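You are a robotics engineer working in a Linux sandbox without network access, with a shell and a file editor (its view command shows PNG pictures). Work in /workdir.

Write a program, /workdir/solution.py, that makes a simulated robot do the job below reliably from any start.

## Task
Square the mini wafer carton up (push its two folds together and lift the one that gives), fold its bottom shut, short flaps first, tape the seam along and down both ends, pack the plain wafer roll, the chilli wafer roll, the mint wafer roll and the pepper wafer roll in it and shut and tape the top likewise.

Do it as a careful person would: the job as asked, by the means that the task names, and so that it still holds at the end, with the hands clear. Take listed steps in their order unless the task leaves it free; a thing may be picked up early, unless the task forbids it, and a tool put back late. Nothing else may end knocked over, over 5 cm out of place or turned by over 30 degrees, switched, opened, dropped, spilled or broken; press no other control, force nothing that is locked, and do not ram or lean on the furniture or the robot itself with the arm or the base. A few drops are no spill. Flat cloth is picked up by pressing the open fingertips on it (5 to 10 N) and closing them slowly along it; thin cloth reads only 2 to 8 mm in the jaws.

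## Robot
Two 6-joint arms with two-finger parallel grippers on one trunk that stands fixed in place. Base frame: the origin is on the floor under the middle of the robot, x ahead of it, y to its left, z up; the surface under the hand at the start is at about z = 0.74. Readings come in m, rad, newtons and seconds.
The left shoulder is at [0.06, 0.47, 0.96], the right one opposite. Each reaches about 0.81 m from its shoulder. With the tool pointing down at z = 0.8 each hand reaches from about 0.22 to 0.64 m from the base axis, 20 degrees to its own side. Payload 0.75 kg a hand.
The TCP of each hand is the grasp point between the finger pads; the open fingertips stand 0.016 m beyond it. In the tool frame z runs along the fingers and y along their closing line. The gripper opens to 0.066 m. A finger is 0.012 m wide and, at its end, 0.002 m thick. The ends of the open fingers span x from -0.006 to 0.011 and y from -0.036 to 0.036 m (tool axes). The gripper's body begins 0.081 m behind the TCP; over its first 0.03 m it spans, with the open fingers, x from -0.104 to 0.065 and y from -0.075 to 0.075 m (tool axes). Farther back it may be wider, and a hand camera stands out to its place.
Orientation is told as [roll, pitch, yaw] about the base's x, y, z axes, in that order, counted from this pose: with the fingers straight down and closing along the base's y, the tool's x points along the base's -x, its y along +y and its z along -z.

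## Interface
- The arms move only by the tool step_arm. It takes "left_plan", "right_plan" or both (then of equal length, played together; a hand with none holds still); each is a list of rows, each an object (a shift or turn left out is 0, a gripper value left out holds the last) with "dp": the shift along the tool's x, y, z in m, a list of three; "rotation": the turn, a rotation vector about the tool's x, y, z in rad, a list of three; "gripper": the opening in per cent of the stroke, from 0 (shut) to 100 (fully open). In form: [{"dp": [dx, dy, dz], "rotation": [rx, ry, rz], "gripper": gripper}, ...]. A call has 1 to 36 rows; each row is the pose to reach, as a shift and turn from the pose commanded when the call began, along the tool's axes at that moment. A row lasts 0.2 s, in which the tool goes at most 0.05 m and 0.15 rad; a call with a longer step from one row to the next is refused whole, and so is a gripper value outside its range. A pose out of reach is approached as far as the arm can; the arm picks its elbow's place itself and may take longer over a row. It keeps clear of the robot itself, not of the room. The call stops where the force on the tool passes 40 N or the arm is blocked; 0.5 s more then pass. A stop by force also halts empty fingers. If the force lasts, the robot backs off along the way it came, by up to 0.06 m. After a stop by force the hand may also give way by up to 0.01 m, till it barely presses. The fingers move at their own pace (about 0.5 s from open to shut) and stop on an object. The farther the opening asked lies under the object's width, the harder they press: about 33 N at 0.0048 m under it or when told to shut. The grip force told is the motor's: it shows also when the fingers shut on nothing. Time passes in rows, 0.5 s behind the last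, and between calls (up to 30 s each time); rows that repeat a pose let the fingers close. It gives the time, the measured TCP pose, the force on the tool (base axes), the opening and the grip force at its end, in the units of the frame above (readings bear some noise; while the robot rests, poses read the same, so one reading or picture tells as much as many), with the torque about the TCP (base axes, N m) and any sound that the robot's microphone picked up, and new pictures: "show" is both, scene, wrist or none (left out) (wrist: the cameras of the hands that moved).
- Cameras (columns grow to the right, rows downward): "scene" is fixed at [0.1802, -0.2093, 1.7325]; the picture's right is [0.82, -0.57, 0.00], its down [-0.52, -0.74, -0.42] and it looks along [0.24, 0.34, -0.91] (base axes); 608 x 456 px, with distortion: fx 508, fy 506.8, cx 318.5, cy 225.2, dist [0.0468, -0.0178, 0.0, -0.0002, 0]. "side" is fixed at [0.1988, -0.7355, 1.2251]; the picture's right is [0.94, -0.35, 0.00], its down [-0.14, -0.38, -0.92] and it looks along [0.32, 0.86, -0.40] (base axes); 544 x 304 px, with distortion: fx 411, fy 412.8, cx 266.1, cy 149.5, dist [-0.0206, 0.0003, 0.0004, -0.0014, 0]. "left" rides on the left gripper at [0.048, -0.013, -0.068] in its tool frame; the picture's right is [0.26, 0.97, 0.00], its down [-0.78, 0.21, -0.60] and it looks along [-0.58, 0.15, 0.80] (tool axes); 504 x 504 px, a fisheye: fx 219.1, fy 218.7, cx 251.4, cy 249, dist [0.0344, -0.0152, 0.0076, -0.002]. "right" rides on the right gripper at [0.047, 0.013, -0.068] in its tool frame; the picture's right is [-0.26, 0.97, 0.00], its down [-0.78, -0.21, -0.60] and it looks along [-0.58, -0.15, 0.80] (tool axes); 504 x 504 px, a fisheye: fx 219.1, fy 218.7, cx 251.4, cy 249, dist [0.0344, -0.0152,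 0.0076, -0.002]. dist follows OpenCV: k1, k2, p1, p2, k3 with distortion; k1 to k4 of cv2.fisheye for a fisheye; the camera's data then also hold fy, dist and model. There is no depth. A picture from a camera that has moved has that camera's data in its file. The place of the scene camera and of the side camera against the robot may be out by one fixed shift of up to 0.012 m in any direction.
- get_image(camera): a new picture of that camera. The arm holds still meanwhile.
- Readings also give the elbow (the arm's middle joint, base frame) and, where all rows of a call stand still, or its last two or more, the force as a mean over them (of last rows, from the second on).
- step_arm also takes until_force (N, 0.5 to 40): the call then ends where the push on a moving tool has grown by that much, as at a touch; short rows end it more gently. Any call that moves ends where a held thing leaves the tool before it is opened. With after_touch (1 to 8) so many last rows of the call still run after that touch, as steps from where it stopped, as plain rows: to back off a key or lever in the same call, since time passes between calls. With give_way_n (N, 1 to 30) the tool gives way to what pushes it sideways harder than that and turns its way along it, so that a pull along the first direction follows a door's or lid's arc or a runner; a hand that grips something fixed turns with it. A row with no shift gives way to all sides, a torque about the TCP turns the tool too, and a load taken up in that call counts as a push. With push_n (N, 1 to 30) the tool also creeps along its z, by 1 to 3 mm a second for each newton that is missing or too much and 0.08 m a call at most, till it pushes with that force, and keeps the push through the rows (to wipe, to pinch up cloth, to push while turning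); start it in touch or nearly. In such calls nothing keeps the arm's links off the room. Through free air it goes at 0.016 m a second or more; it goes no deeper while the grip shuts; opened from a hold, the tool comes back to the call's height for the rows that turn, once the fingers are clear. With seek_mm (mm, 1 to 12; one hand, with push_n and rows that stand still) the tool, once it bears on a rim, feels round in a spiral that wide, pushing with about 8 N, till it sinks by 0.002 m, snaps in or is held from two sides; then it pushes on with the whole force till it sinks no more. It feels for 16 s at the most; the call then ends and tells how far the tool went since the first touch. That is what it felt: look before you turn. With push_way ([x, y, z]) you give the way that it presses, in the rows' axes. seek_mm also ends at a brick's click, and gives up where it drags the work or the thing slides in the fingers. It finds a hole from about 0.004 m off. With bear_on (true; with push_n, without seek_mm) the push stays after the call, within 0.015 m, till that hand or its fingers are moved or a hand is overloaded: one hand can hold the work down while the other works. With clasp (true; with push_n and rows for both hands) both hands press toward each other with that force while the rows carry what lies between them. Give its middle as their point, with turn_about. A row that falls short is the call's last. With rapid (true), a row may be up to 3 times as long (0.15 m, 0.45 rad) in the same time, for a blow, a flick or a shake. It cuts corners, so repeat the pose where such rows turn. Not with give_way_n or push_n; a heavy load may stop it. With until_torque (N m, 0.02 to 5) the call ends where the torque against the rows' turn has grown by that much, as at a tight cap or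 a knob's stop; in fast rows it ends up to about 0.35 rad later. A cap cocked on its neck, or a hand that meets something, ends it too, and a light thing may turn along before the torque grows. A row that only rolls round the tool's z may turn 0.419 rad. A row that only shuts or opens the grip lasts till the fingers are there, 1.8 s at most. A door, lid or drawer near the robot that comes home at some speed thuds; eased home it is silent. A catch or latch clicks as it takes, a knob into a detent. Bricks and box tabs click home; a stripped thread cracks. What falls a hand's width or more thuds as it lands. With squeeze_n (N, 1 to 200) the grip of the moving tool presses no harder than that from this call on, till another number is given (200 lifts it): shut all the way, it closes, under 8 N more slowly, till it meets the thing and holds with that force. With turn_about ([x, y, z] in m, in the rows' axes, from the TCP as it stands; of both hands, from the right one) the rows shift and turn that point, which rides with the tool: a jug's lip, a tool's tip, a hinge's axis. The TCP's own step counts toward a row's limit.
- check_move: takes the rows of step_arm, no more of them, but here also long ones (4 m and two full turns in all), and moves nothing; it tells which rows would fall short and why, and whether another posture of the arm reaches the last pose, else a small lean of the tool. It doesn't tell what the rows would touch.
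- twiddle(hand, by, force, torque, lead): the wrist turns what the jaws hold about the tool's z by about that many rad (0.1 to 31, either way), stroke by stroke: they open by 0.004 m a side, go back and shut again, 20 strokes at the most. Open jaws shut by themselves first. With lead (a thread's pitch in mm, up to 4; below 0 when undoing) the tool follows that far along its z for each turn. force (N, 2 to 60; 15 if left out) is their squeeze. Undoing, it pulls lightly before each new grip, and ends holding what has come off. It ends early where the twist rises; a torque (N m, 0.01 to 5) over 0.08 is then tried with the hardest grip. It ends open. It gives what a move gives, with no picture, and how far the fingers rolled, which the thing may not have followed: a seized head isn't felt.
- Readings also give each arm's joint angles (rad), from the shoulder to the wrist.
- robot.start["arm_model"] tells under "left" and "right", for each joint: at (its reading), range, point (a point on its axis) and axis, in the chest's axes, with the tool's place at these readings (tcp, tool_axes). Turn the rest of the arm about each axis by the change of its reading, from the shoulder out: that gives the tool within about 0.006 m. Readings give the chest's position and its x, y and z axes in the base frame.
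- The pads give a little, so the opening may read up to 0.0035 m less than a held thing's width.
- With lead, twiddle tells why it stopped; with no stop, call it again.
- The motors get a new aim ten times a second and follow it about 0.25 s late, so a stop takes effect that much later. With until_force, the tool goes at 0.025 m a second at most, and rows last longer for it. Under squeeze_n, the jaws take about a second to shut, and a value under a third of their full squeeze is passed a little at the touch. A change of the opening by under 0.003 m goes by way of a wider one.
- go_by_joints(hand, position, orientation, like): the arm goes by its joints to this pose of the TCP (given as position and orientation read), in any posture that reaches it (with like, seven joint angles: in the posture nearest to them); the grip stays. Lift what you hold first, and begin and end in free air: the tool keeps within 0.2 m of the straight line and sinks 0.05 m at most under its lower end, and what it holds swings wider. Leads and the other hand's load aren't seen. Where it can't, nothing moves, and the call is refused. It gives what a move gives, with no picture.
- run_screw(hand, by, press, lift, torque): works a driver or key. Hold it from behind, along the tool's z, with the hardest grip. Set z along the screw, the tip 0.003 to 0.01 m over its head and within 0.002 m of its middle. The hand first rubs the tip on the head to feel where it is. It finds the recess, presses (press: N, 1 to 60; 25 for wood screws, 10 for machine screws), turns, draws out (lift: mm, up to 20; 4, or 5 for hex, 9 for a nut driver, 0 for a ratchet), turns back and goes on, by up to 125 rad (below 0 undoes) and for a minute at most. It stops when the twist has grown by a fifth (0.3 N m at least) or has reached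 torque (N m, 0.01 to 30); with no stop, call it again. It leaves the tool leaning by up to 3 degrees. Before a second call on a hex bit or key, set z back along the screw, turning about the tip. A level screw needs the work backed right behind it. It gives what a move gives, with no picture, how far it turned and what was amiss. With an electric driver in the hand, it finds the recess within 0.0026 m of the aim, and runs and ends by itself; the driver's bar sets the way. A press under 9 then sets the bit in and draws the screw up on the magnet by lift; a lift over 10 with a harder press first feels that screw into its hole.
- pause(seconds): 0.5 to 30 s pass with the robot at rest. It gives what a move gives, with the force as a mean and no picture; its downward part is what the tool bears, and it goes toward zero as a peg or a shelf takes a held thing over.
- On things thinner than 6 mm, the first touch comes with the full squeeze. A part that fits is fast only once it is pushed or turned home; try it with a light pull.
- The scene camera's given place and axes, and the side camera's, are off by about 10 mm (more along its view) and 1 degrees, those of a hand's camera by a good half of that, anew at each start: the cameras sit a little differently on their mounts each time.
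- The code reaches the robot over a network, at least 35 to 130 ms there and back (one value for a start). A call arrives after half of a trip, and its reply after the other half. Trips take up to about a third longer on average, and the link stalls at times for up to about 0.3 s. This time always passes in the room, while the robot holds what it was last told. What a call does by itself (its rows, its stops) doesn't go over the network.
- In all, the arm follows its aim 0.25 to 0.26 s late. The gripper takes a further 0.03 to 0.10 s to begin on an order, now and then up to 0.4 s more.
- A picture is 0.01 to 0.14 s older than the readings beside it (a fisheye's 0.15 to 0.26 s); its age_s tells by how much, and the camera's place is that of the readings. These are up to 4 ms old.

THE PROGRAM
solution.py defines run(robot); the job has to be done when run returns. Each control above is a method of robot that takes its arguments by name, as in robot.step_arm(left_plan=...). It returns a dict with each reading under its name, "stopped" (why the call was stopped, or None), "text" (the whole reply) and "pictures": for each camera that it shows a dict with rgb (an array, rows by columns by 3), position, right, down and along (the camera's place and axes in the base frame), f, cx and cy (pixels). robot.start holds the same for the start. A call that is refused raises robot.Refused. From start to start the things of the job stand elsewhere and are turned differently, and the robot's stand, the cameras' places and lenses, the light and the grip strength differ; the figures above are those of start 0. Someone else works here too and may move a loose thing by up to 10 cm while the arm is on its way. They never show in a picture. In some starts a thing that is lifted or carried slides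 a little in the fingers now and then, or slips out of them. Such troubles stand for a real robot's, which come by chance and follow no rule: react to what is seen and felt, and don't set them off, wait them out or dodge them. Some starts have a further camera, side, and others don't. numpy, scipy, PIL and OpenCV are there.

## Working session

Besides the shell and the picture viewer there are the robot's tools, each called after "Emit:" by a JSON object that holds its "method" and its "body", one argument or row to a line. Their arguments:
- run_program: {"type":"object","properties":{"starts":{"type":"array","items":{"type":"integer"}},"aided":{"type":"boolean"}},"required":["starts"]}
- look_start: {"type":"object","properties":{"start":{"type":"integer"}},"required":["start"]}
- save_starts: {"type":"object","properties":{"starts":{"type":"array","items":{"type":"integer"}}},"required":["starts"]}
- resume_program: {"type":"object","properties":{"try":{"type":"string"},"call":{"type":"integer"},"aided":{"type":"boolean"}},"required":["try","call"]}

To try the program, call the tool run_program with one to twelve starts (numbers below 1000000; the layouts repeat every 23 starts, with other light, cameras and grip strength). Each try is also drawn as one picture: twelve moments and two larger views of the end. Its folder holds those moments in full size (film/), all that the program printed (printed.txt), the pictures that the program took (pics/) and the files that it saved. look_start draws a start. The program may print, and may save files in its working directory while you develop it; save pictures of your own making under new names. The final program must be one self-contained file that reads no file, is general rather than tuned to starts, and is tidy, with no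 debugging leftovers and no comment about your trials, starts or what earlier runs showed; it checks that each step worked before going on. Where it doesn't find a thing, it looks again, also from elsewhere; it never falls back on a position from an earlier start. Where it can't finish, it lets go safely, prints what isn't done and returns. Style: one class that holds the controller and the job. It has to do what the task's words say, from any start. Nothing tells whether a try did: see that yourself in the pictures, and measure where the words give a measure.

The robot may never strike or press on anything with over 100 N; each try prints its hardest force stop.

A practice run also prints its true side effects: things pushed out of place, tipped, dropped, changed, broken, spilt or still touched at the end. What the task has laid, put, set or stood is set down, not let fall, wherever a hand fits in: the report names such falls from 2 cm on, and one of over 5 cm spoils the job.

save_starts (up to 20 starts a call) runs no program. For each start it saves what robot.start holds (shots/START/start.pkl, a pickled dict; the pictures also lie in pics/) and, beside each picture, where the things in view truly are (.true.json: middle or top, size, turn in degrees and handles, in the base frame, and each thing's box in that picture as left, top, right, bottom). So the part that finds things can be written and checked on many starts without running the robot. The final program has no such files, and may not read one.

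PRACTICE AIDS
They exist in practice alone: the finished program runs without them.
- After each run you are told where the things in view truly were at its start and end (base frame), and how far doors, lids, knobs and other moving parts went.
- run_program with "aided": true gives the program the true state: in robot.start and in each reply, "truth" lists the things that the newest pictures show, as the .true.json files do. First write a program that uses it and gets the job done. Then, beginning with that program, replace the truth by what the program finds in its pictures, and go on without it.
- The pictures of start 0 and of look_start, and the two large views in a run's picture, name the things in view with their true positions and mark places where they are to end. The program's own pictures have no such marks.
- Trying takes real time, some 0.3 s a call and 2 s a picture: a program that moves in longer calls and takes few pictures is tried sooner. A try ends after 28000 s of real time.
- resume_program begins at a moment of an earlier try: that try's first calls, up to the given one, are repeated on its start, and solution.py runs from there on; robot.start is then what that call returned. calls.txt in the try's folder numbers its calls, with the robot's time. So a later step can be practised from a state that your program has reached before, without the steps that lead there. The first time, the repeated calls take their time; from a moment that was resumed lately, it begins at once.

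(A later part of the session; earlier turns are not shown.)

```bash
cd /workdir; cat src/8_job.py; cat src/4_square.py
```

```text
    # ------------------------------------------------------------------ the job

    def retreat(self):
        """Stop pressing, draw the hands back into free air, and put back what they hold."""
        for hand in HANDS:
            if self.holding(hand):
                with contextlib.suppress(RuntimeError):
                    self.grip(hand, 0)
                if self.gap(hand) < 0.012:
                    self.let_go(hand, 0)
            position, axes = self.aim[hand]
            for shift in (Z * 0.02 - axes[:, 2] * 0.02 * (not self.holding(hand)), Z * max(0.01, 0.95 - position[2])):
                with contextlib.suppress(RuntimeError):
                    self.release({hand: shift})
        for hand in HANDS:
            if self.holding(hand):
                self.set_down(hand)
            self.park(hand)

    def set_down(self, hand):
        method, way = self.put_down[hand]
        getattr(self, method)(way)

    def achieve(self, task, step, done, tries):
        """Repeat a step until its result is seen; after trouble, draw back and look at the carton again."""
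        trouble = None
        for attempt in range(tries + 1):
            try:
                if trouble:
                    self.retreat()
                    if self.box:
                        self.find_box()
                trouble = None
                if done():
                    self.mark(task)
                    return True
                if attempt < tries:
                    step()
            except RuntimeError as error:
                trouble = error
                print(f'Trouble while trying to {task}: {trouble}.')
        self.mark(task)
        return False

    def erect(self):
        """The next step from a flat carton to one that stands square."""
        if self.box['shear'] > 77:
            self.stand_up()
        elif self.box['shear'] > 30 or self.placed_well():
            self.square_up()
        else:
            self.slide_flat()

    def stands_at(self, x, y, yaw):
        return math.hypot(self.box['x'] - x, self.box['y'] - y) < 0.015 and abs(self.box['yaw'] - yaw) < 4

    def bring_to(self, site):
        """Slide the carton to a site; a loaded one that stays behind is pinched harder."""
        for attempt in range(4):
            if self.stands_at(*site):
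                return
            self.turn_box(*site, 0.01 if attempt and self.packed else 0.002)
        raise RuntimeError('the carton does not go where it is turned to')

    def centre_box(self, site=CLOSING_SITE, least_y=-0.09):
        """Bring a carton that has strayed out of the hands' reach back to a site."""
        if abs(self.box['x'] - site[0]) > 0.035 or not least_y < self.box['y'] < 0.05 or abs(self.box['yaw'] - 90) > 12:
            self.bring_to((*site, 90))

    def tape(self, face):
        """The next step toward a taped seam: put a dropped gun back, lay a strip of tape, or look at that strip."""
        if self.gun_taken:
            self.recover_gun()
        elif not self.strip_laid:
            if not self.long_flaps_set:
                self.shut_flaps()
            self.bring_to(TAPING_SITE)
            self.take_gun()
            self.tape_seam()
            self.set_down('right')
            self.find_box()
        else:
            self.bring_to(TURNING_SITE)
            if self.find_tape(self.tape_run()) is not None:
                self.taped.add(face)
                self.strips = 0
            self.strip_laid = False

    def stages(self):
        """For each stage of the job: its name, its step, the test of its result and how often it may be tried."""
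        def closing(face):
            return [(f'fold the short {face} flaps', self.crease_short_flaps,
                     lambda: min(self.box['left'], self.box['right']) > 40, 3),
                    (f'fold the long {face} flaps', self.shut_flaps, lambda: self.long_flaps_set, 5),
                    (f'tape the {face}', lambda: self.tape(face), lambda: face in self.taped, 16)]

        def packing(name):
            return f'pack the {name} roll', lambda: self.pack(name), lambda: name in self.see_packed(), 6

        return [('find the things', lambda: self.survey(self.calibrate()), lambda: len(self.rolls) == len(ROLLS), 3),
                ('square the carton up', self.erect, lambda: self.box['roll'] == 90, 10),
                *closing('bottom'),
                ('turn the carton over', self.turn_over, self.turned_over, 3),
                *map(packing, ROLLS),
                *closing('top')]

    def work(self):
        stages = self.stages()
        while stages and self.achieve(*stages[0]):
            stages.pop(0)
        with contextlib.suppress(RuntimeError):
            self.retreat()
        left = ', '.join(task for task, *_ in stages)
        print(f'Not done: {left}.' if left else 'The carton is packed and taped.')


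def run(robot):
    CartonJob(robot).work()

    # ------------------------------------------------------------------ squaring the carton up

    def fold_row(self, hand, box, out=0.0, up=0.0):
        """Leaning fingertips `out` from a fold and `up` over the table; they straddle a fold that has already risen."""
        outward, risen = heading(box['yaw']) * SIDE[hand], hand == 'right' and box['shear'] > FLAT
        spot = np.array([box['x'], box['y'], TABLE + 0.0015 + up]) \
            + outward * ((LENGTH + WIDTH * cos(box['shear'])) / 2 + 0.003 + out)
        axes = frame(-outward * sin(23) - Z * cos(23), heading(box['yaw'] + 90))
        return tip_at(spot + (Z * (WIDTH * sin(box['shear']) - 0.004) - outward * 0.008) * risen, axes,
                      0.0185 if risen else 0.003)

    def fold_room(self, box):
        """How far hands at the flat carton's folds keep from the other things."""
        return self.room(np.vstack([hand_outline(self.fold_row(hand, box, 0.012)) for hand in HANDS]))

    def slide_room(self, start, end):
        """How far the flat carton keeps from the other things as it slides from one place to another."""
        rim = np.array([(u, v) for u in np.linspace(-0.193, 0.193, 21) for v in np.linspace(-0.115, 0.115, 13)
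                        if abs(u) > 0.19 or abs(v) > 0.11])
        points = []
        for share in np.linspace(0.2, 1, 5):
            x, y, yaw = (start[key] + (end[key] - start[key]) * share for key in PLACE)
            points.append((x, y, TABLE) + rim @ [heading(yaw), heading(yaw + 90)])
        return self.room(np.vstack(points))

    def squaring_site(self):
        """The best place for squaring the flat carton up."""
        def merit(site):
            return (min(self.fold_room(site), 0.015) + min(self.slide_room(self.box, site), 0.012)
                    - 0.04 * abs(site['x'] - 0.365) - 0.01 * abs(site['y'] + 0.04) - 0.0001 * abs(site['yaw'] - 90))

        return max(({**self.box, 'x': x, 'y': y, 'yaw': yaw} for x in np.arange(0.335, 0.4, 0.015)
                    for y in np.arange(-0.1, 0.03, 0.008) for yaw in (85, 90, 95)), key=merit)

    def placed_well(self):
        return (abs(self.box['x'] - 0.365) < 0.045 and abs(self.box['yaw'] - 90) < 10
                and self.fold_room(self.box) > min(0.004, self.fold_room(self.squaring_site()) - 0.005))

    def slide_flat(self):
        """Slide the flat carton, under a fingertip of each hand, to where there is room at both folds."""
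        def row(hand, x, y, yaw, height):
            outward = heading(yaw) * SIDE[hand]
            axes = frame(-outward * sin(10) - Z * cos(10), heading(yaw + 90))
            return tip_at(np.array([x, y, TABLE + 0.009 + height]) + outward * 0.13, axes, 0)

        self.approach_box(lambda hand: row(hand, self.box['x'], self.box['y'], self.box['yaw'], 0.1))
        site = self.squaring_site()
        start, end = ([box[key] for key in PLACE] for box in (self.box, site))
        self.expect(site, {})
        self.sweep(row, [start + [0.1], start + [0.015], start + [0]], 4)
        self.press(dict.fromkeys(HANDS, -Z * 7))
        self.sweep(row, [start + [0], end + [0]], 16, hold=2)
        self.release(dict.fromkeys(HANDS, Z * 0.08))
        self.find_box()

    def square_up(self):
        """Push the folds together, lift the one that gives, and bend the walls well past square."""
        self.approach_box(lambda hand: self.fold_row(hand, self.box, 0.008, 0.1))
        box, along, flat = self.box, heading(self.box['yaw']), self.box['shear'] < FLAT
        corner = np.array([box['x'], box['y'], TABLE + CARD]) \
            + along * ((LENGTH + WIDTH * cos(box['shear'])) / 2 + 0.008)
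        axes = self.aim['right'][1]

        def fold(angle):
            return corner - along * (LENGTH + WIDTH * cos(angle)) + Z * WIDTH * sin(angle)

        def arc(*angles):
            gaps = [0.003 + 0.0155 * round(2 * ramp(angle, 40, 70)) / 2 if flat else 0.0185 for angle in angles]
            return [tip_at(fold(angle) + axes[:, 1] * (-gap / 2 if flat else 0.005), axes, gap)
                    for angle, gap in zip(angles, gaps)]

        def spread():
            return np.linalg.norm(self.tip('left') - self.tip('right'))

        self.expect(*({'shear': angle, **dict(zip('xy', (corner + fold(angle)) / 2))} for angle in (83, 45)), {})
        self.move({hand: self.fold_row(hand, box, 0.008, 0.02) for hand in HANDS})
        feelers = HANDS if flat else ['left']
        self.move({hand: self.fold_row(hand, box, 0.008, 0.001) for hand in feelers}, speed=0.005,
                  push=dict.fromkeys(feelers, -Z * 6))
        up = self.tip('right')[2] - TABLE + (0.004, 0.0055, 0.0025)[self.squarings % 3] if flat else 0.004
        self.note('touch', self.tip('right')[2] * 1000, self.reply['right_wrist_force'][2])
        self.squarings += 1
        self.move({'right': self.fold_row('right', box, 0.008, up)}, speed=0.004, push={'right': 0 * Z}, rise=1)
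        self.move({'right': self.fold_row('right', box, -0.01, up)}, speed=0.004)
        self.press({'left': -along * 4 - Z * 2, 'right': along * (14 if flat else 2)})
        if flat:
            self.check('pressed')
            before = spread()
            self.note('pressed', up, self.gap('right'), self.reply['right_finger_force'], *(self.tip('right') * 1000))
            if self.reply['right_finger_force'] < 2:
                self.shift({'right': Z * 0.028 + along * 0.003}, speed=0.004)
                self.move({'right': arc(21, 30)}, speed=0.008, push={'right': unit(corner - fold(30)) * 12}, hold=2)
            self.note('spread', before - spread())
            self.check('lifted')
            if spread() > before - 0.005:
                self.move({'right': self.fold_row('right', box, -0.005, up)}, speed=0.008, push={'right': along * 6})
                raise RuntimeError('the fold does not give')
        self.move({'right': arc(*np.arange(72, 35 if flat else box['shear'], -10.4)[::-1])}, speed=0.012, rise=4,
                  push={'right': unit(corner - fold(60)) * 10})
        self.check('72')
        self.press({'right': along * 8 - Z * 22})
        self.release({'left': along * 0.05 + Z * 0.11})
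        self.move({'right': arc(84, 96)}, speed=0.012, push={'right': along * 3 - Z * 22})
        self.move({'right': arc(106, 112)}, speed=0.012, push={'right': along * 2 - Z * 12})
        for angle in (117, 122, 128, 134):
            self.move({'right': arc(angle)}, speed=0.006, hold=2)
            if self.tip('right')[2] < fold(126)[2]:
                break
        self.call('pause', seconds=6)
        self.check('122')
        self.move({'right': arc(115, 105, 95, 82)}, speed=0.015, push={'right': 0 * Z}, rise=1)
        self.release({'right': Z * 0.06 - along * 0.06})
        self.find_box()

    def clasp_row(self, hand, x, y, z, yaw, roll, slope, out=0.001):
        """A shut fingertip on an end wall: `roll` turns the hand about its fingers, which point down by `slope`."""
        along = heading(yaw)
        inward = -along * SIDE[hand]
        axes = turn(np.cross(Z, inward), slope) @ turn(along, roll) @ frame(inward, Z)
        return tip_at(np.array([x, y, z]) - inward * (END + out), axes, 0)

    def clasp(self, up):
        """Take the carton between a fingertip of each hand, `up` over its middle. Gives the key of that clasp."""
        def key(higher):
            return *(self.box_frame(self.box)[0] + Z * (up + higher)), self.box['yaw'], -90, 25

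        self.approach_box(lambda hand: self.clasp_row(hand, *key(0.07), 0.07))
        self.sweep(self.clasp_row, [(*key(0.07), 0.07), (*key(0.005), 0.025), (*key(0), 0.001)], 5)
        self.press({hand: -heading(self.box['yaw']) * SIDE[hand] * 10 for hand in HANDS})
        return key(0)

    def carry(self, keys, rows, **options):
        """Move the clasped carton, having felt that it is between the fingertips."""
        if np.linalg.norm(self.tip('left') - self.tip('right')) < 2 * END - 0.01:
            raise RuntimeError('the carton is not between the fingertips')
        self.sweep(self.clasp_row, keys, rows, push={'left': -Y * 10, 'right': Y * 10}, **options)

    def unclasp(self):
        self.release({hand: Y * SIDE[hand] * 0.025 + Z * 0.005 for hand in HANDS}, speed=0.01)
        self.shift({hand: Y * SIDE[hand] * 0.04 + Z * 0.09 for hand in HANDS})

    def stand_up(self):
        """Stand the squared carton with its bottom flaps up."""
        (x, y), z, start = CLOSING_SITE, TABLE + LONG_HINGE + FLAP, self.clasp(0.015)
        lifted, turned = (x, y, TABLE + 0.17, 90, -90, 12), (x + 0.015, y, TABLE + 0.16, 90, 0, 12)
        self.expect({'x': x, 'y': y, 'z': z, 'yaw': 90, 'roll': 90}, {})
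        self.carry([start, (*start[:2], TABLE + 0.13, start[3], -90, 18), lifted], 5)
        self.carry([lifted, turned], 15)
        self.check('turned')
        self.carry([turned, (x + 0.015, y, z - 0.002, 90, 0, 20)], 8, hold=2)
        self.unclasp()
        self.find_box()

    def turn_over(self):
        """Stand the carton on its taped bottom."""
        self.centre_box()
        (x, y), z, start = PACKING_SITE, TABLE + LONG_HINGE + CARD / 2, self.clasp(-0.02)
        lifted, turned = ((*start[:2], TABLE + 0.16, 90, roll, 12) for roll in (-90, 90))
        self.expect({'x': x, 'y': y, 'yaw': 90})
        self.carry([start, lifted], 7)
        self.carry([lifted, turned], 30)
        self.check('turned')
        self.carry([turned, (x, y, z + 0.035, 90, 90, 30), (x, y, z + 0.016, 90, 90, 40)], 7, hold=2)
        self.check('down')
        self.unclasp()
        self.find_box()

    def turned_over(self):
        """Tell from the tape's ends on which face the carton stands; its outline is the same either way."""
        if self.box['lower'] == 0:
            ends = self.find_tape(self.tape_ends(self.top()[2] - 0.025), self.tape_ends(TABLE + 0.025))
            if ends is None:
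                raise RuntimeError('the carton stands on neither face')
            if ends == 1:
                self.box.update(z=TABLE + LONG_HINGE + CARD / 2, lower=90, **dict.fromkeys(FLAPS, 0))
                self.long_flaps_set = False
                self.find_box()
        return self.box['lower'] == 90
```

Emit:
{"method": "run_program", "body": {
  "starts": [230,231,232,233,234,235,236,240,244,248,250,252]
}}

```text
start 230: the program ran to its end; ended at 841 s after 411 calls; force stops 0; side effects: none; picture: runs/130_start230/film.png
truly, at the start (base frame, m): mini wafer carton middle [0.469, 0.064, 0.742], turned -104.0 degrees; plain wafer roll middle [0.23, 0.271, 0.765], turned -89.0 degrees; mini wafer carton inside top [0.435, 0.072, 0.816], turned -104.0 degrees; chilli wafer roll middle [0.305, 0.28, 0.765], turned -93.0 degrees; mint wafer roll middle [0.423, 0.352, 0.765], turned -86.0 degrees; pepper wafer roll middle [0.518, 0.318, 0.765], turned -118.0 degrees; mini wafer carton back bottom flap middle [0.358, -0.058, 0.751], turned to 0.0 degrees (shut 90.0, open 0.0); mini wafer carton front bottom flap middle [0.393, 0.083, 0.742], turned to 0.0 degrees (shut 90.0, open 0.0); mini wafer carton right bottom flap middle [0.35, -0.105, 0.744], turned to -0.0 degrees (shut 90.0, open 0.0); mini wafer carton left bottom flap middle [0.409, 0.128, 0.748], turned to 0.0 degrees (shut 90.0, open 0.0); mini wafer carton back wall middle [0.433, -0.077, 0.751], turned to 178.0 degrees (shut 90.0, open 0.0); mini wafer carton left wall middle [0.48, 0.11, 0.748], turned to 2.0 degrees (shut 90.0, open 0.0); mini wafer carton back top flap middle [0.508, -0.096, 0.751], turned to 0.0 degrees (shut 90.0, open 0.0); mini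 wafer carton front top flap middle [0.544, 0.044, 0.742], turned to 0.0 degrees (shut 90.0, open 0.0); mini wafer carton left top flap middle [0.552, 0.092, 0.748], turned to 0.0 degrees (shut 90.0, open 0.0); red tape gun middle [0.384, -0.326, 0.769], turned 10.0 degrees
truly, at the end (base frame, m): mini wafer carton middle [0.454, 0.017, 0.782], turned -92.0 degrees; plain wafer roll middle [0.214, 0.226, 0.782], turned 152.0 degrees; mini wafer carton inside top [0.38, 0.019, 0.748], turned -92.0 degrees; chilli wafer roll middle [0.306, 0.28, 0.765], turned -93.0 degrees; mint wafer roll middle [0.423, 0.352, 0.765], turned -86.0 degrees; pepper wafer roll middle [0.518, 0.318, 0.765], turned -118.0 degrees; red tape gun middle [0.389, -0.33, 0.769], turned 10.0 degrees; mini wafer carton left top flap middle [0.384, 0.139, 0.856], turned to 1.2 degrees (shut 90.0, open 0.0); mini wafer carton right top flap middle [0.377, -0.104, 0.856], turned to 0.0 degrees (shut 90.0, open 0.0); mini wafer carton left wall middle [0.384, 0.14, 0.782], turned to 89.0 degrees (shut 90.0, open 0.0); mini wafer carton right wall middle [0.376, -0.104, 0.782], turned to 89.0 degrees (shut 90.0, open 0.0); mini wafer carton back top flap middle [0.318, 0.019, 0.858], turned to 20.0 degrees (shut 90.0, open 0.0); mini wafer carton left bottom flap middle [0.383, 0.103, 0.745], turned to 89.7 degrees (shut 90.0, open 0.0)
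truly, parts that move: mini wafer carton back bottom flap turns from 90 (shut) to 0 (open) degrees: 0 at the start, -0.1 to 90.3 on the way, 90 at the end; mini wafer carton front bottom flap turns from 90 (shut) to 0 (open) degrees: 0 at the start, -0.1 to 90.3 on the way, 90.1 at the end; mini wafer carton right bottom flap turns from 90 (shut) to 0 (open) degrees: -0 at the start, -0 to 106.6 on the way, 89.7 at the end; mini wafer carton left bottom flap turns from 90 (shut) to 0 (open) degrees: 0 at the start, 0 to 106.9 on the way, 89.7 at the end; mini wafer carton back wall turns from 90 (shut) to 0 (open) degrees: 178 at the start, 45 to 178 on the way, 91 at the end; mini wafer carton left wall turns from 90 (shut) to 0 (open) degrees: 2 at the start, 2 to 135 on the way, 89 at the end; mini wafer carton back top flap turns from 90 (shut) to 0 (open) degrees: 0 at the start, -2.2 to 47 on the way, 20 at the end; mini wafer carton front top flap turns from 90 (shut) to 0 (open) degrees: 0 at the start, -1.8 to 3.4 on the way, 0.4 at the end
Trouble while trying to fold the long bottom flaps: stopped in row 15 (right hand): the held thing left the tool; the commanded pose is now the measured one.
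Trouble while trying to tape the bottom: the right arm finds no free way.
Trouble while trying to pack the plain roll: the hand does not get down round the plain roll.
Trouble while trying to pack the plain roll: stopped in row 9 (left hand): the held thing left the tool; the commanded pose is now the measured one.
Trouble while trying to pack the plain roll: the plain roll does not stay in its place.
Trouble while trying to pack the plain roll: the hand does not get down round the plain roll.
Trouble while trying to pack the plain roll: the hand does not get down round the plain roll.
Trouble while trying to pack the plain roll: the hand does not get down round the plain roll.
Not done: pack the plain roll, pack the chilli roll, pack the mint roll, pack the pepper roll, fold the short top flaps, fold the long top flaps, tape the top.

start 231: the program ran to its end; ended at 929 s after 435 calls; force stops 0; side effects: none; picture: runs/130_start231/film.png
truly, at the start (base frame, m): mini wafer carton middle [0.432, 0.033, 0.742], turned -88.0 degrees; plain wafer roll middle [0.285, 0.288, 0.765], turned -98.0 degrees; mini wafer carton inside top [0.398, 0.031, 0.816], turned -88.0 degrees; chilli wafer roll middle [0.394, 0.282, 0.765], turned -91.0 degrees; mint wafer roll middle [0.472, 0.322, 0.765], turned -102.0 degrees; pepper wafer roll middle [0.559, 0.294, 0.765], turned -103.0 degrees; mini wafer carton back bottom flap middle [0.36, -0.115, 0.751], turned to 0.0 degrees (shut 90.0, open 0.0); mini wafer carton front bottom flap middle [0.355, 0.03, 0.742], turned to 0.0 degrees (shut 90.0, open 0.0); mini wafer carton left bottom flap middle [0.357, 0.077, 0.748], turned to 0.0 degrees (shut 90.0, open 0.0); mini wafer carton back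 wall middle [0.438, -0.112, 0.751], turned to 178.0 degrees (shut 90.0, open 0.0); mini wafer carton left wall middle [0.431, 0.08, 0.748], turned to 2.0 degrees (shut 90.0, open 0.0); mini wafer carton right bottom flap middle [0.366, -0.163, 0.744], turned to -0.0 degrees (shut 90.0, open 0.0); mini wafer carton right wall middle [0.44, -0.16, 0.744], turned to 2.0 degrees (shut 90.0, open 0.0); mini wafer carton back top flap middle [0.515, -0.109, 0.751], turned to 0.0 degrees (shut 90.0, open 0.0); mini wafer carton front top flap middle [0.51, 0.035, 0.742], turned to 0.0 degrees (shut 90.0, open 0.0); mini wafer carton left top flap middle [0.504, 0.083, 0.748], turned to 0.0 degrees (shut 90.0, open 0.0)
truly, at the end (base frame, m): mini wafer carton middle [0.453, -0.035, 0.782], turned -87.0 degrees; plain wafer roll middle [0.376, 0.056, 0.772], turned -177.0 degrees; mini wafer carton inside top [0.379, -0.039, 0.748], turned -87.0 degrees; chilli wafer roll middle [0.384, -0.133, 0.772], turned -179.0 degrees; mint wafer roll middle [0.379, -0.072, 0.769], turned -179.0 degrees; pepper wafer roll middle [0.379, -0.005, 0.769], turned -178.0 degrees; red tape gun middle [0.439, -0.327, 0.769], turned 9.0 degrees; mini wafer carton right wall middle [0.385, -0.161, 0.782], turned to 89.8 degrees (shut 90.0, open 0.0); mini wafer carton right top flap middle [0.383, -0.124, 0.819], turned to 89.9 degrees (shut 90.0, open 0.0); mini wafer carton right bottom flap middle [0.383, -0.124, 0.745], turned to 89.7 degrees (shut 90.0, open 0.0); mini wafer carton left wall middle [0.372, 0.083, 0.782], turned to 89.8 degrees (shut 90.0, open 0.0); mini wafer carton back top flap middle [0.342, -0.041, 0.823], turned to 90.0 degrees (shut 90.0, open 0.0); mini wafer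 carton left top flap middle [0.374, 0.046, 0.819], turned to 89.9 degrees (shut 90.0, open 0.0)
truly, parts that move: mini wafer carton back bottom flap turns from 90 (shut) to 0 (open) degrees: 0 at the start, 0 to 90.3 on the way, 90 at the end; mini wafer carton front bottom flap turns from 90 (shut) to 0 (open) degrees: 0 at the start, 0 to 90.3 on the way, 90 at the end; mini wafer carton left bottom flap turns from 90 (shut) to 0 (open) degrees: 0 at the start, 0 to 107 on the way, 89.7 at the end; mini wafer carton back wall turns from 90 (shut) to 0 (open) degrees: 178 at the start, 45 to 178 on the way, 90.2 at the end; mini wafer carton left wall turns from 90 (shut) to 0 (open) degrees: 2 at the start, 2 to 135 on the way, 89.8 at the end; mini wafer carton right bottom flap turns from 90 (shut) to 0 (open) degrees: -0 at the start, -0 to 104.8 on the way, 89.7 at the end; mini wafer carton right wall turns from 90 (shut) to 0 (open) degrees: 2 at the start, 2 to 135 on the way, 89.8 at the end; mini wafer carton back top flap turns from 90 (shut) to 0 (open) degrees: 0 at the start, -3.5 to 90.3 on the way, 90 at the end
Trouble while trying to fold the long top flaps: stopped in row 14 (right hand): the held thing left the tool; the commanded pose is now the measured one.
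The carton is packed and taped.

start 232: the program ran to its end; ended at 921 s after 415 calls; force stops 0; side effects: none; picture: runs/130_start232/film.png
truly, at the start (base frame, m): mini wafer carton middle [0.383, 0.056, 0.742], turned -93.0 degrees; plain wafer roll middle [0.294, 0.248, 0.765], turned -81.0 degrees; mini wafer carton inside top [0.348, 0.058, 0.816], turned -93.0 degrees; chilli wafer roll middle [0.374, 0.277, 0.765], turned -94.0 degrees; mint wafer roll middle [0.474, 0.311, 0.765], turned -102.0 degrees; pepper wafer roll middle [0.571, 0.319, 0.765], turned -104.0 degrees; mini wafer carton front bottom flap middle [0.305, 0.06, 0.742], turned to 0.0 degrees (shut 90.0, open 0.0); mini wafer carton back bottom flap middle [0.299, -0.085, 0.751], turned to 0.0 degrees (shut 90.0, open 0.0); mini wafer carton left bottom flap middle [0.311, 0.107, 0.748], turned to 0.0 degrees (shut 90.0, open 0.0); mini wafer carton back wall middle [0.376, -0.089, 0.751], turned to 178.0 degrees (shut 90.0, open 0.0); mini wafer carton left wall middle [0.385, 0.104, 0.748], turned to 2.0 degrees (shut 90.0, open 0.0); mini wafer carton right bottom flap middle [0.3, -0.133, 0.744], turned to -0.0 degrees (shut 90.0, open 0.0); mini wafer carton right wall middle [0.374, -0.137, 0.744], turned to 2.0 degrees (shut 90.0, open 0.0); mini wafer carton front top flap middle [0.46, 0.052, 0.742], turned to 0.0 degrees (shut 90.0, open 0.0); mini wafer carton back top flap middle [0.454, -0.092, 0.751], turned to 0.0 degrees (shut 90.0, open 0.0); mini wafer carton left top flap middle [0.459, 0.1, 0.748], turned to 0.0 degrees (shut 90.0, open 0.0)
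truly, at the end (base frame, m): mini wafer carton middle [0.457, -0.035, 0.782], turned -89.0 degrees; plain wafer roll middle [0.382, 0.055, 0.772], turned -176.0 degrees; mini wafer carton inside top [0.383, -0.036, 0.748], turned -89.0 degrees; chilli wafer roll middle [0.389, -0.132, 0.772], turned -178.0 degrees; mint wafer roll middle [0.383, -0.006, 0.769], turned 179.0 degrees; pepper wafer roll middle [0.387, -0.057, 0.769], turned -1.0 degrees; red tape gun middle [0.441, -0.379, 0.769], turned 6.0 degrees; mini wafer carton right wall middle [0.384, -0.159, 0.782], turned to 88.7 degrees (shut 90.0, open 0.0); mini wafer carton right top flap middle [0.383, -0.122, 0.819], turned to 89.9 degrees (shut 90.0, open 0.0); mini wafer carton right bottom flap middle [0.383, -0.122, 0.745], turned to 89.7 degrees (shut 90.0, open 0.0); mini wafer carton left wall middle [0.381, 0.085, 0.782], turned to 88.7 degrees (shut 90.0, open 0.0); mini wafer carton back top flap middle [0.345, -0.039, 0.823], turned to 90.0 degrees (shut 90.0, open 0.0); mini wafer carton left top flap middle [0.382, 0.048, 0.819], turned to 89.9 degrees (shut 90.0, open 0.0)
truly, parts that move: mini wafer carton front bottom flap turns from 90 (shut) to 0 (open) degrees: 0 at the start, 0 to 90.3 on the way, 90 at the end; mini wafer carton back bottom flap turns from 90 (shut) to 0 (open) degrees: 0 at the start, 0 to 90.3 on the way, 90 at the end; mini wafer carton left bottom flap turns from 90 (shut) to 0 (open) degrees: 0 at the start, 0 to 107.4 on the way, 89.7 at the end; mini wafer carton back wall turns from 90 (shut) to 0 (open) degrees: 178 at the start, 45 to 178 on the way, 91.3 at the end; mini wafer carton left wall turns from 90 (shut) to 0 (open) degrees: 2 at the start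, 2 to 135 on the way, 88.7 at the end; mini wafer carton right bottom flap turns from 90 (shut) to 0 (open) degrees: -0 at the start, -0 to 106.3 on the way, 89.7 at the end; mini wafer carton right wall turns from 90 (shut) to 0 (open) degrees: 2 at the start, 2 to 135 on the way, 88.7 at the end; mini wafer carton front top flap turns from 90 (shut) to 0 (open) degrees: 0 at the start, -1.3 to 90.3 on the way, 90.3 at the end
The carton is packed and taped.

start 233: the program ran to its end; ended at 910 s after 437 calls; force stops 0; side effects: none; picture: runs/130_start233/film.png
truly, at the start (base frame, m): mini wafer carton middle [0.481, 0.055, 0.742], turned -95.0 degrees; plain wafer roll middle [0.289, 0.295, 0.765], turned -76.0 degrees; mini wafer carton inside top [0.447, 0.059, 0.816], turned -95.0 degrees; chilli wafer roll middle [0.374, 0.261, 0.765], turned -87.0 degrees; mint wafer roll middle [0.463, 0.295, 0.765], turned -96.0 degrees; pepper wafer roll middle [0.549, 0.288, 0.765], turned -95.0 degrees; mini wafer carton front bottom flap middle [0.404, 0.062, 0.742], turned to 0.0 degrees (shut 90.0, open 0.0); mini wafer carton back bottom flap middle [0.391, -0.082, 0.751], turned to 0.0 degrees (shut 90.0, open 0.0); mini wafer carton left bottom flap middle [0.412, 0.109, 0.748], turned to 0.0 degrees (shut 90.0, open 0.0); mini wafer carton right bottom flap middle [0.391, -0.13, 0.744], turned to -0.0 degrees (shut 90.0, open 0.0); mini wafer carton back wall middle [0.468, -0.089, 0.751], turned to 178.0 degrees (shut 90.0, open 0.0); mini wafer carton left wall middle [0.485, 0.103, 0.748], turned to 2.0 degrees (shut 90.0, open 0.0); mini wafer carton right wall middle [0.464, -0.136, 0.744], turned to 2.0 degrees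 (shut 90.0, open 0.0); mini wafer carton front top flap middle [0.558, 0.049, 0.742], turned to 0.0 degrees (shut 90.0, open 0.0); mini wafer carton back top flap middle [0.545, -0.096, 0.751], turned to 0.0 degrees (shut 90.0, open 0.0); mini wafer carton left top flap middle [0.559, 0.096, 0.748], turned to 0.0 degrees (shut 90.0, open 0.0)
truly, at the end (base frame, m): mini wafer carton middle [0.453, -0.034, 0.782], turned -89.0 degrees; plain wafer roll middle [0.384, 0.053, 0.772], turned -175.0 degrees; mini wafer carton inside top [0.379, -0.035, 0.748], turned -89.0 degrees; chilli wafer roll middle [0.383, -0.132, 0.772], turned -178.0 degrees; mint wafer roll middle [0.378, -0.005, 0.769], turned -177.0 degrees; pepper wafer roll middle [0.38, -0.061, 0.769], turned -179.0 degrees; red tape gun middle [0.45, -0.389, 0.769], turned -2.0 degrees; mini wafer carton right wall middle [0.381, -0.159, 0.782], turned to 88.7 degrees (shut 90.0, open 0.0); mini wafer carton right top flap middle [0.38, -0.122, 0.819], turned to 89.9 degrees (shut 90.0, open 0.0); mini wafer carton right bottom flap middle [0.38, -0.122, 0.745], turned to 89.7 degrees (shut 90.0, open 0.0); mini wafer carton left wall middle [0.377, 0.085, 0.782], turned to 88.7 degrees (shut 90.0, open 0.0); mini wafer carton left top flap middle [0.379, 0.048, 0.819], turned to 89.9 degrees (shut 90.0, open 0.0); mini wafer carton back top flap middle [0.342, -0.039, 0.823], turned to 90.0 degrees (shut 90.0, open 0.0)
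truly, parts that move: mini wafer carton front bottom flap turns from 90 (shut) to 0 (open) degrees: 0 at the start, 0 to 90.3 on the way, 90 at the end; mini wafer carton back bottom flap turns from 90 (shut) to 0 (open) degrees: 0 at the start, 0 to 90.3 on the way, 90 at the end; mini wafer carton left bottom flap turns from 90 (shut) to 0 (open) degrees: 0 at the start, 0 to 107.2 on the way, 89.7 at the end; mini wafer carton right bottom flap turns from 90 (shut) to 0 (open) degrees: -0 at the start, -0 to 106.4 on the way, 89.7 at the end; mini wafer carton back wall turns from 90 (shut) to 0 (open) degrees: 178 at the start, 45 to 178 on the way, 91.3 at the end; mini wafer carton left wall turns from 90 (shut) to 0 (open) degrees: 2 at the start, 2 to 135 on the way, 88.7 at the end; mini wafer carton right wall turns from 90 (shut) to 0 (open) degrees: 2 at the start, 2 to 135 on the way, 88.7 at the end; mini wafer carton front top flap turns from 90 (shut) to 0 (open) degrees: 0 at the start, -1.9 to 90.3 on the way, 90.3 at the end
Trouble while trying to pack the mint roll: the mint roll is not well between the fingers.
The carton is packed and taped.

start 234: the program ran to its end; ended at 870 s after 411 calls; force stops 0; side effects: none; picture: runs/130_start234/film.png
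truly, at the start (base frame, m): mini wafer carton middle [0.409, 0.062, 0.742], turned -86.0 degrees; plain wafer roll middle [0.289, 0.249, 0.765], turned -86.0 degrees; mini wafer carton inside top [0.374, 0.06, 0.816], turned -86.0 degrees; chilli wafer roll middle [0.374, 0.285, 0.765], turned -81.0 degrees; mint wafer roll middle [0.456, 0.307, 0.765], turned -95.0 degrees; pepper wafer roll middle [0.575, 0.256, 0.765], turned -118.0 degrees; mini wafer carton front bottom flap middle [0.331, 0.057, 0.742], turned to 0.0 degrees (shut 90.0, open 0.0); mini wafer carton back bottom flap middle [0.341, -0.088, 0.751], turned to 0.0 degrees (shut 90.0, open 0.0); mini wafer carton left bottom flap middle [0.332, 0.105, 0.748], turned to 0.0 degrees (shut 90.0, open 0.0); mini wafer carton back wall middle [0.418, -0.083, 0.751], turned to 178.0 degrees (shut 90.0, open 0.0); mini wafer carton left wall middle [0.406, 0.109, 0.748], turned to 2.0 degrees (shut 90.0, open 0.0); mini wafer carton right bottom flap middle [0.348, -0.135, 0.744], turned to -0.0 degrees (shut 90.0, open 0.0); mini wafer carton right wall middle [0.421, -0.13, 0.744], turned to 2.0 degrees (shut 90.0, open 0.0); mini wafer carton front top flap middle [0.486, 0.067, 0.742], turned to 0.0 degrees (shut 90.0, open 0.0); mini wafer carton back top flap middle [0.496, -0.078, 0.751], turned to 0.0 degrees (shut 90.0, open 0.0); mini wafer carton left top flap middle [0.479, 0.114, 0.748], turned to 0.0 degrees (shut 90.0, open 0.0)
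truly, at the end (base frame, m): mini wafer carton middle [0.456, -0.036, 0.782], turned -88.0 degrees; plain wafer roll middle [0.378, 0.052, 0.772], turned -174.0 degrees; mini wafer carton inside top [0.382, -0.038, 0.748], turned -88.0 degrees; chilli wafer roll middle [0.391, -0.133, 0.772], turned -178.0 degrees; mint wafer roll middle [0.381, -0.003, 0.769], turned -178.0 degrees; pepper wafer roll middle [0.388, -0.07, 0.769], turned -177.0 degrees; red tape gun middle [0.441, -0.387, 0.769], turned -1.0 degrees; mini wafer carton right wall middle [0.386, -0.16, 0.782], turned to 89.7 degrees (shut 90.0, open 0.0); mini wafer carton right top flap middle [0.385, -0.123, 0.819], turned to 89.9 degrees (shut 90.0, open 0.0); mini wafer carton right bottom flap middle [0.385, -0.123, 0.745], turned to 89.7 degrees (shut 90.0, open 0.0); mini wafer carton left wall middle [0.377, 0.083, 0.782], turned to 89.7 degrees (shut 90.0, open 0.0); mini wafer carton left top flap middle [0.378, 0.046, 0.819], turned to 89.9 degrees (shut 90.0, open 0.0); mini wafer carton back top flap middle [0.344, -0.04, 0.823], turned to 90.0 degrees (shut 90.0, open 0.0)
truly, parts that move: mini wafer carton front bottom flap turns from 90 (shut) to 0 (open) degrees: 0 at the start, 0 to 90.3 on the way, 90 at the end; mini wafer carton back bottom flap turns from 90 (shut) to 0 (open) degrees: 0 at the start, 0 to 90.3 on the way, 90 at the end; mini wafer carton left bottom flap turns from 90 (shut) to 0 (open) degrees: 0 at the start, 0 to 106.8 on the way, 89.7 at the end; mini wafer carton back wall turns from 90 (shut) to 0 (open) degrees: 178 at the start, 45 to 178 on the way, 90.3 at the end; mini wafer carton left wall turns from 90 (shut) to 0 (open) degrees: 2 at the start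, 2 to 135 on the way, 89.7 at the end; mini wafer carton right bottom flap turns from 90 (shut) to 0 (open) degrees: -0 at the start, -0 to 106.1 on the way, 89.7 at the end; mini wafer carton right wall turns from 90 (shut) to 0 (open) degrees: 2 at the start, 2 to 135 on the way, 89.7 at the end; mini wafer carton front top flap turns from 90 (shut) to 0 (open) degrees: 0 at the start, -1.2 to 90.3 on the way, 90.3 at the end
The carton is packed and taped.

start 235: the program ran to its end; ended at 897 s after 415 calls; force stops 0; side effects: none; picture: runs/130_start235/film.png
truly, at the start (base frame, m): mini wafer carton middle [0.28, 0.056, 0.742], turned -79.0 degrees; plain wafer roll middle [0.25, 0.296, 0.765], turned -82.0 degrees; mini wafer carton inside top [0.246, 0.049, 0.816], turned -79.0 degrees; chilli wafer roll middle [0.336, 0.269, 0.765], turned -85.0 degrees; mint wafer roll middle [0.425, 0.275, 0.765], turned -80.0 degrees; pepper wafer roll middle [0.524, 0.305, 0.765], turned -82.0 degrees; mini wafer carton left wall middle [0.27, 0.102, 0.748], turned to 2.0 degrees (shut 90.0, open 0.0); mini wafer carton left top flap middle [0.343, 0.117, 0.748], turned to 0.0 degrees (shut 90.0, open 0.0); mini wafer carton front top flap middle [0.356, 0.071, 0.742], turned to 0.0 degrees (shut 90.0, open 0.0); mini wafer carton left bottom flap middle [0.198, 0.088, 0.748], turned to 0.0 degrees (shut 90.0, open 0.0); mini wafer carton front bottom flap middle [0.204, 0.04, 0.742], turned to 0.0 degrees (shut 90.0, open 0.0); mini wafer carton back wall middle [0.308, -0.087, 0.751], turned to 178.0 degrees (shut 90.0, open 0.0); mini wafer carton back top flap middle [0.385, -0.071, 0.751], turned to 0.0 degrees (shut 90.0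, open 0.0); mini wafer carton back bottom flap middle [0.232, -0.102, 0.751], turned to 0.0 degrees (shut 90.0, open 0.0); mini wafer carton right wall middle [0.318, -0.133, 0.744], turned to 2.0 degrees (shut 90.0, open 0.0); mini wafer carton right top flap middle [0.39, -0.119, 0.744], turned to -0.0 degrees (shut 90.0, open 0.0)
truly, at the end (base frame, m): mini wafer carton middle [0.449, -0.03, 0.782], turned -87.0 degrees; plain wafer roll middle [0.37, 0.059, 0.772], turned -179.0 degrees; mini wafer carton inside top [0.375, -0.033, 0.748], turned -87.0 degrees; chilli wafer roll middle [0.382, -0.127, 0.772], turned -177.0 degrees; mint wafer roll middle [0.374, 0.003, 0.769], turned -177.0 degrees; pepper wafer roll middle [0.381, -0.061, 0.769], turned -177.0 degrees; red tape gun middle [0.391, -0.377, 0.769], turned 5.0 degrees; mini wafer carton right wall middle [0.38, -0.155, 0.782], turned to 89.9 degrees (shut 90.0, open 0.0); mini wafer carton right top flap middle [0.379, -0.118, 0.819], turned to 89.9 degrees (shut 90.0, open 0.0); mini wafer carton right bottom flap middle [0.379, -0.118, 0.745], turned to 89.7 degrees (shut 90.0, open 0.0); mini wafer carton left wall middle [0.369, 0.089, 0.782], turned to 89.9 degrees (shut 90.0, open 0.0); mini wafer carton back top flap middle [0.337, -0.035, 0.823], turned to 90.0 degrees (shut 90.0, open 0.0); mini wafer carton left top flap middle [0.371, 0.052, 0.819], turned to 89.9 degrees (shut 90.0, open 0.0)
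truly, parts that move: mini wafer carton left wall turns from 90 (shut) to 0 (open) degrees: 2 at the start, 2 to 135 on the way, 89.9 at the end; mini wafer carton left top flap turns from 90 (shut) to 0 (open) degrees: 0 at the start, 0 to 107.1 on the way, 89.9 at the end; mini wafer carton front top flap turns from 90 (shut) to 0 (open) degrees: 0 at the start, -1.3 to 90.3 on the way, 90.2 at the end; mini wafer carton left bottom flap turns from 90 (shut) to 0 (open) degrees: 0 at the start, 0 to 107.2 on the way, 89.7 at the end; mini wafer carton front bottom flap turns from 90 (shut) to 0 (open) degrees: 0 at the start, 0 to 90.3 on the way, 90 at the end; mini wafer carton back wall turns from 90 (shut) to 0 (open) degrees: 178 at the start, 45 to 178 on the way, 90.1 at the end; mini wafer carton back top flap turns from 90 (shut) to 0 (open) degrees: 0 at the start, -1.8 to 90.3 on the way, 90 at the end; mini wafer carton back bottom flap turns from 90 (shut) to 0 (open) degrees: 0 at the start, -0.2 to 90.3 on the way, 90 at the end
The carton is packed and taped.

start 236: the program ran to its end; ended at 950 s after 459 calls; force stops 0; side effects: none; picture: runs/130_start236/film.png
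truly, at the start (base frame, m): mini wafer carton middle [0.478, 0.049, 0.742], turned -107.0 degrees; plain wafer roll middle [0.341, 0.245, 0.765], turned -95.0 degrees; mini wafer carton inside top [0.445, 0.059, 0.816], turned -107.0 degrees; chilli wafer roll middle [0.451, 0.276, 0.765], turned -87.0 degrees; mint wafer roll middle [0.522, 0.27, 0.765], turned -89.0 degrees; pepper wafer roll middle [0.626, 0.236, 0.765], turned -108.0 degrees; mini wafer carton back bottom flap middle [0.361, -0.066, 0.751], turned to 0.0 degrees (shut 90.0, open 0.0); mini wafer carton back wall middle [0.435, -0.089, 0.751], turned to 178.0 degrees (shut 90.0, open 0.0); mini wafer carton right bottom flap middle [0.351, -0.113, 0.744], turned to -0.0 degrees (shut 90.0, open 0.0); mini wafer carton front bottom flap middle [0.404, 0.072, 0.742], turned to 0.0 degrees (shut 90.0, open 0.0); mini wafer carton left bottom flap middle [0.422, 0.116, 0.748], turned to 0.0 degrees (shut 90.0, open 0.0); mini wafer carton back top flap middle [0.509, -0.112, 0.751], turned to 0.0 degrees (shut 90.0, open 0.0); mini wafer carton left wall middle [0.492, 0.095, 0.748], turned to 2.0 degrees (shut 90.0, open 0.0); mini wafer carton front top flap middle [0.552, 0.026, 0.742], turned to 0.0 degrees (shut 90.0, open 0.0); mini wafer carton left top flap middle [0.563, 0.073, 0.748], turned to 0.0 degrees (shut 90.0, open 0.0); red tape gun middle [0.484, -0.376, 0.769], turned 10.0 degrees
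truly, at the end (base frame, m): mini wafer carton middle [0.453, -0.036, 0.782], turned -89.0 degrees; plain wafer roll middle [0.381, 0.057, 0.772], turned -178.0 degrees; mini wafer carton inside top [0.379, -0.037, 0.748], turned -89.0 degrees; chilli wafer roll middle [0.38, -0.123, 0.772], turned 1.0 degrees; mint wafer roll middle [0.382, -0.072, 0.769], turned -179.0 degrees; pepper wafer roll middle [0.38, -0.003, 0.769], turned -178.0 degrees; red tape gun middle [0.501, -0.392, 0.769], turned -2.0 degrees; mini wafer carton right wall middle [0.381, -0.16, 0.782], turned to 89.0 degrees (shut 90.0, open 0.0); mini wafer carton right top flap middle [0.38, -0.123, 0.819], turned to 89.9 degrees (shut 90.0, open 0.0); mini wafer carton right bottom flap middle [0.38, -0.123, 0.745], turned to 89.7 degrees (shut 90.0, open 0.0); mini wafer carton left wall middle [0.377, 0.084, 0.782], turned to 89.0 degrees (shut 90.0, open 0.0); mini wafer carton back top flap middle [0.342, -0.04, 0.823], turned to 90.0 degrees (shut 90.0, open 0.0); mini wafer carton left top flap middle [0.378, 0.047, 0.819], turned to 89.9 degrees (shut 90.0, open 0.0)
truly, parts that move: mini wafer carton back bottom flap turns from 90 (shut) to 0 (open) degrees: 0 at the start, 0 to 90.3 on the way, 90 at the end; mini wafer carton back wall turns from 90 (shut) to 0 (open) degrees: 178 at the start, 45 to 178 on the way, 91 at the end; mini wafer carton right bottom flap turns from 90 (shut) to 0 (open) degrees: -0 at the start, -0 to 106.3 on the way, 89.7 at the end; mini wafer carton front bottom flap turns from 90 (shut) to 0 (open) degrees: 0 at the start, 0 to 90.3 on the way, 90 at the end; mini wafer carton left bottom flap turns from 90 (shut) to 0 (open) degrees: 0 at the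 start, 0 to 107.1 on the way, 89.7 at the end; mini wafer carton back top flap turns from 90 (shut) to 0 (open) degrees: 0 at the start, -1.2 to 90.3 on the way, 90 at the end; mini wafer carton left wall turns from 90 (shut) to 0 (open) degrees: 2 at the start, 2 to 135 on the way, 89 at the end; mini wafer carton front top flap turns from 90 (shut) to 0 (open) degrees: 0 at the start, -2.8 to 90.3 on the way, 90.3 at the end
Trouble while trying to pack the chilli roll: the chilli roll is not well between the fingers.
The carton is packed and taped.

start 240: the program ran to its end; ended at 1017 s after 495 calls; force stops 0; side effects: none; picture: runs/130_start240/film.png
truly, at the start (base frame, m): mini wafer carton middle [0.365, 0.032, 0.742], turned -90.0 degrees; plain wafer roll middle [0.25, 0.27, 0.765], turned -88.0 degrees; mini wafer carton inside top [0.33, 0.032, 0.816], turned -90.0 degrees; chilli wafer roll middle [0.336, 0.262, 0.765], turned -93.0 degrees; mint wafer roll middle [0.422, 0.27, 0.765], turned -89.0 degrees; pepper wafer roll middle [0.508, 0.262, 0.765], turned -92.0 degrees; mini wafer carton front bottom flap middle [0.287, 0.032, 0.742], turned to 0.0 degrees (shut 90.0, open 0.0); mini wafer carton left bottom flap middle [0.291, 0.08, 0.748], turned to 0.0 degrees (shut 90.0, open 0.0); mini wafer carton left wall middle [0.365, 0.08, 0.748], turned to 2.0 degrees (shut 90.0, open 0.0); mini wafer carton back bottom flap middle [0.287, -0.112, 0.751], turned to 0.0 degrees (shut 90.0, open 0.0); mini wafer carton back wall middle [0.365, -0.112, 0.751], turned to 178.0 degrees (shut 90.0, open 0.0); mini wafer carton left top flap middle [0.439, 0.08, 0.748], turned to 0.0 degrees (shut 90.0, open 0.0);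 mini wafer carton front top flap middle [0.443, 0.032, 0.742], turned to 0.0 degrees (shut 90.0, open 0.0); mini wafer carton right bottom flap middle [0.291, -0.16, 0.744], turned to -0.0 degrees (shut 90.0, open 0.0); mini wafer carton right wall middle [0.365, -0.16, 0.744], turned to 2.0 degrees (shut 90.0, open 0.0); mini wafer carton back top flap middle [0.443, -0.112, 0.751], turned to 0.0 degrees (shut 90.0, open 0.0)
truly, at the end (base frame, m): mini wafer carton middle [0.452, -0.037, 0.782], turned -90.0 degrees; plain wafer roll middle [0.376, 0.054, 0.772], turned -178.0 degrees; mini wafer carton inside top [0.378, -0.036, 0.748], turned -90.0 degrees; chilli wafer roll middle [0.385, -0.133, 0.772], turned -178.0 degrees; mint wafer roll middle [0.378, -0.004, 0.769], turned -178.0 degrees; pepper wafer roll middle [0.377, -0.071, 0.769], turned 2.0 degrees; red tape gun middle [0.394, -0.384, 0.769], turned 4.0 degrees; mini wafer carton right wall middle [0.377, -0.161, 0.782], turned to 87.5 degrees (shut 90.0, open 0.0); mini wafer carton right top flap middle [0.376, -0.124, 0.819], turned to 89.9 degrees (shut 90.0, open 0.0); mini wafer carton right bottom flap middle [0.376, -0.124, 0.745], turned to 89.7 degrees (shut 90.0, open 0.0); mini wafer carton left wall middle [0.378, 0.082, 0.782], turned to 87.5 degrees (shut 90.0, open 0.0); mini wafer carton back top flap middle [0.341, -0.042, 0.823], turned to 90.0 degrees (shut 90.0, open 0.0); mini wafer carton left top flap middle [0.38, 0.045, 0.819], turned to 89.9 degrees (shut 90.0, open 0.0)
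truly, parts that move: mini wafer carton front bottom flap turns from 90 (shut) to 0 (open) degrees: 0 at the start, 0 to 90.3 on the way, 90 at the end; mini wafer carton left bottom flap turns from 90 (shut) to 0 (open) degrees: 0 at the start, 0 to 107.1 on the way, 89.7 at the end; mini wafer carton left wall turns from 90 (shut) to 0 (open) degrees: 2 at the start, 2 to 135 on the way, 87.5 at the end; mini wafer carton back bottom flap turns from 90 (shut) to 0 (open) degrees: 0 at the start, 0 to 90.3 on the way, 90 at the end; mini wafer carton back wall turns from 90 (shut) to 0 (open) degrees: 178 at the start, 45 to 178 on the way, 92.5 at the end; mini wafer carton left top flap turns from 90 (shut) to 0 (open) degrees: 0 at the start, 0 to 107 on the way, 89.9 at the end; mini wafer carton front top flap turns from 90 (shut) to 0 (open) degrees: 0 at the start, -1.8 to 90.3 on the way, 90.3 at the end; mini wafer carton right bottom flap turns from 90 (shut) to 0 (open) degrees: -0 at the start, -0 to 106.3 on the way, 89.7 at the end
Trouble while trying to tape the bottom: stopped in row 8 (right hand): the held thing left the tool; the commanded pose is now the measured one.
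Trouble while trying to pack the pepper roll: the carton does not stay in its place.
The carton is packed and taped.

start 244: the program ran to its end; ended at 927 s after 433 calls; force stops 0; side effects: none; picture: runs/130_start244/film.png
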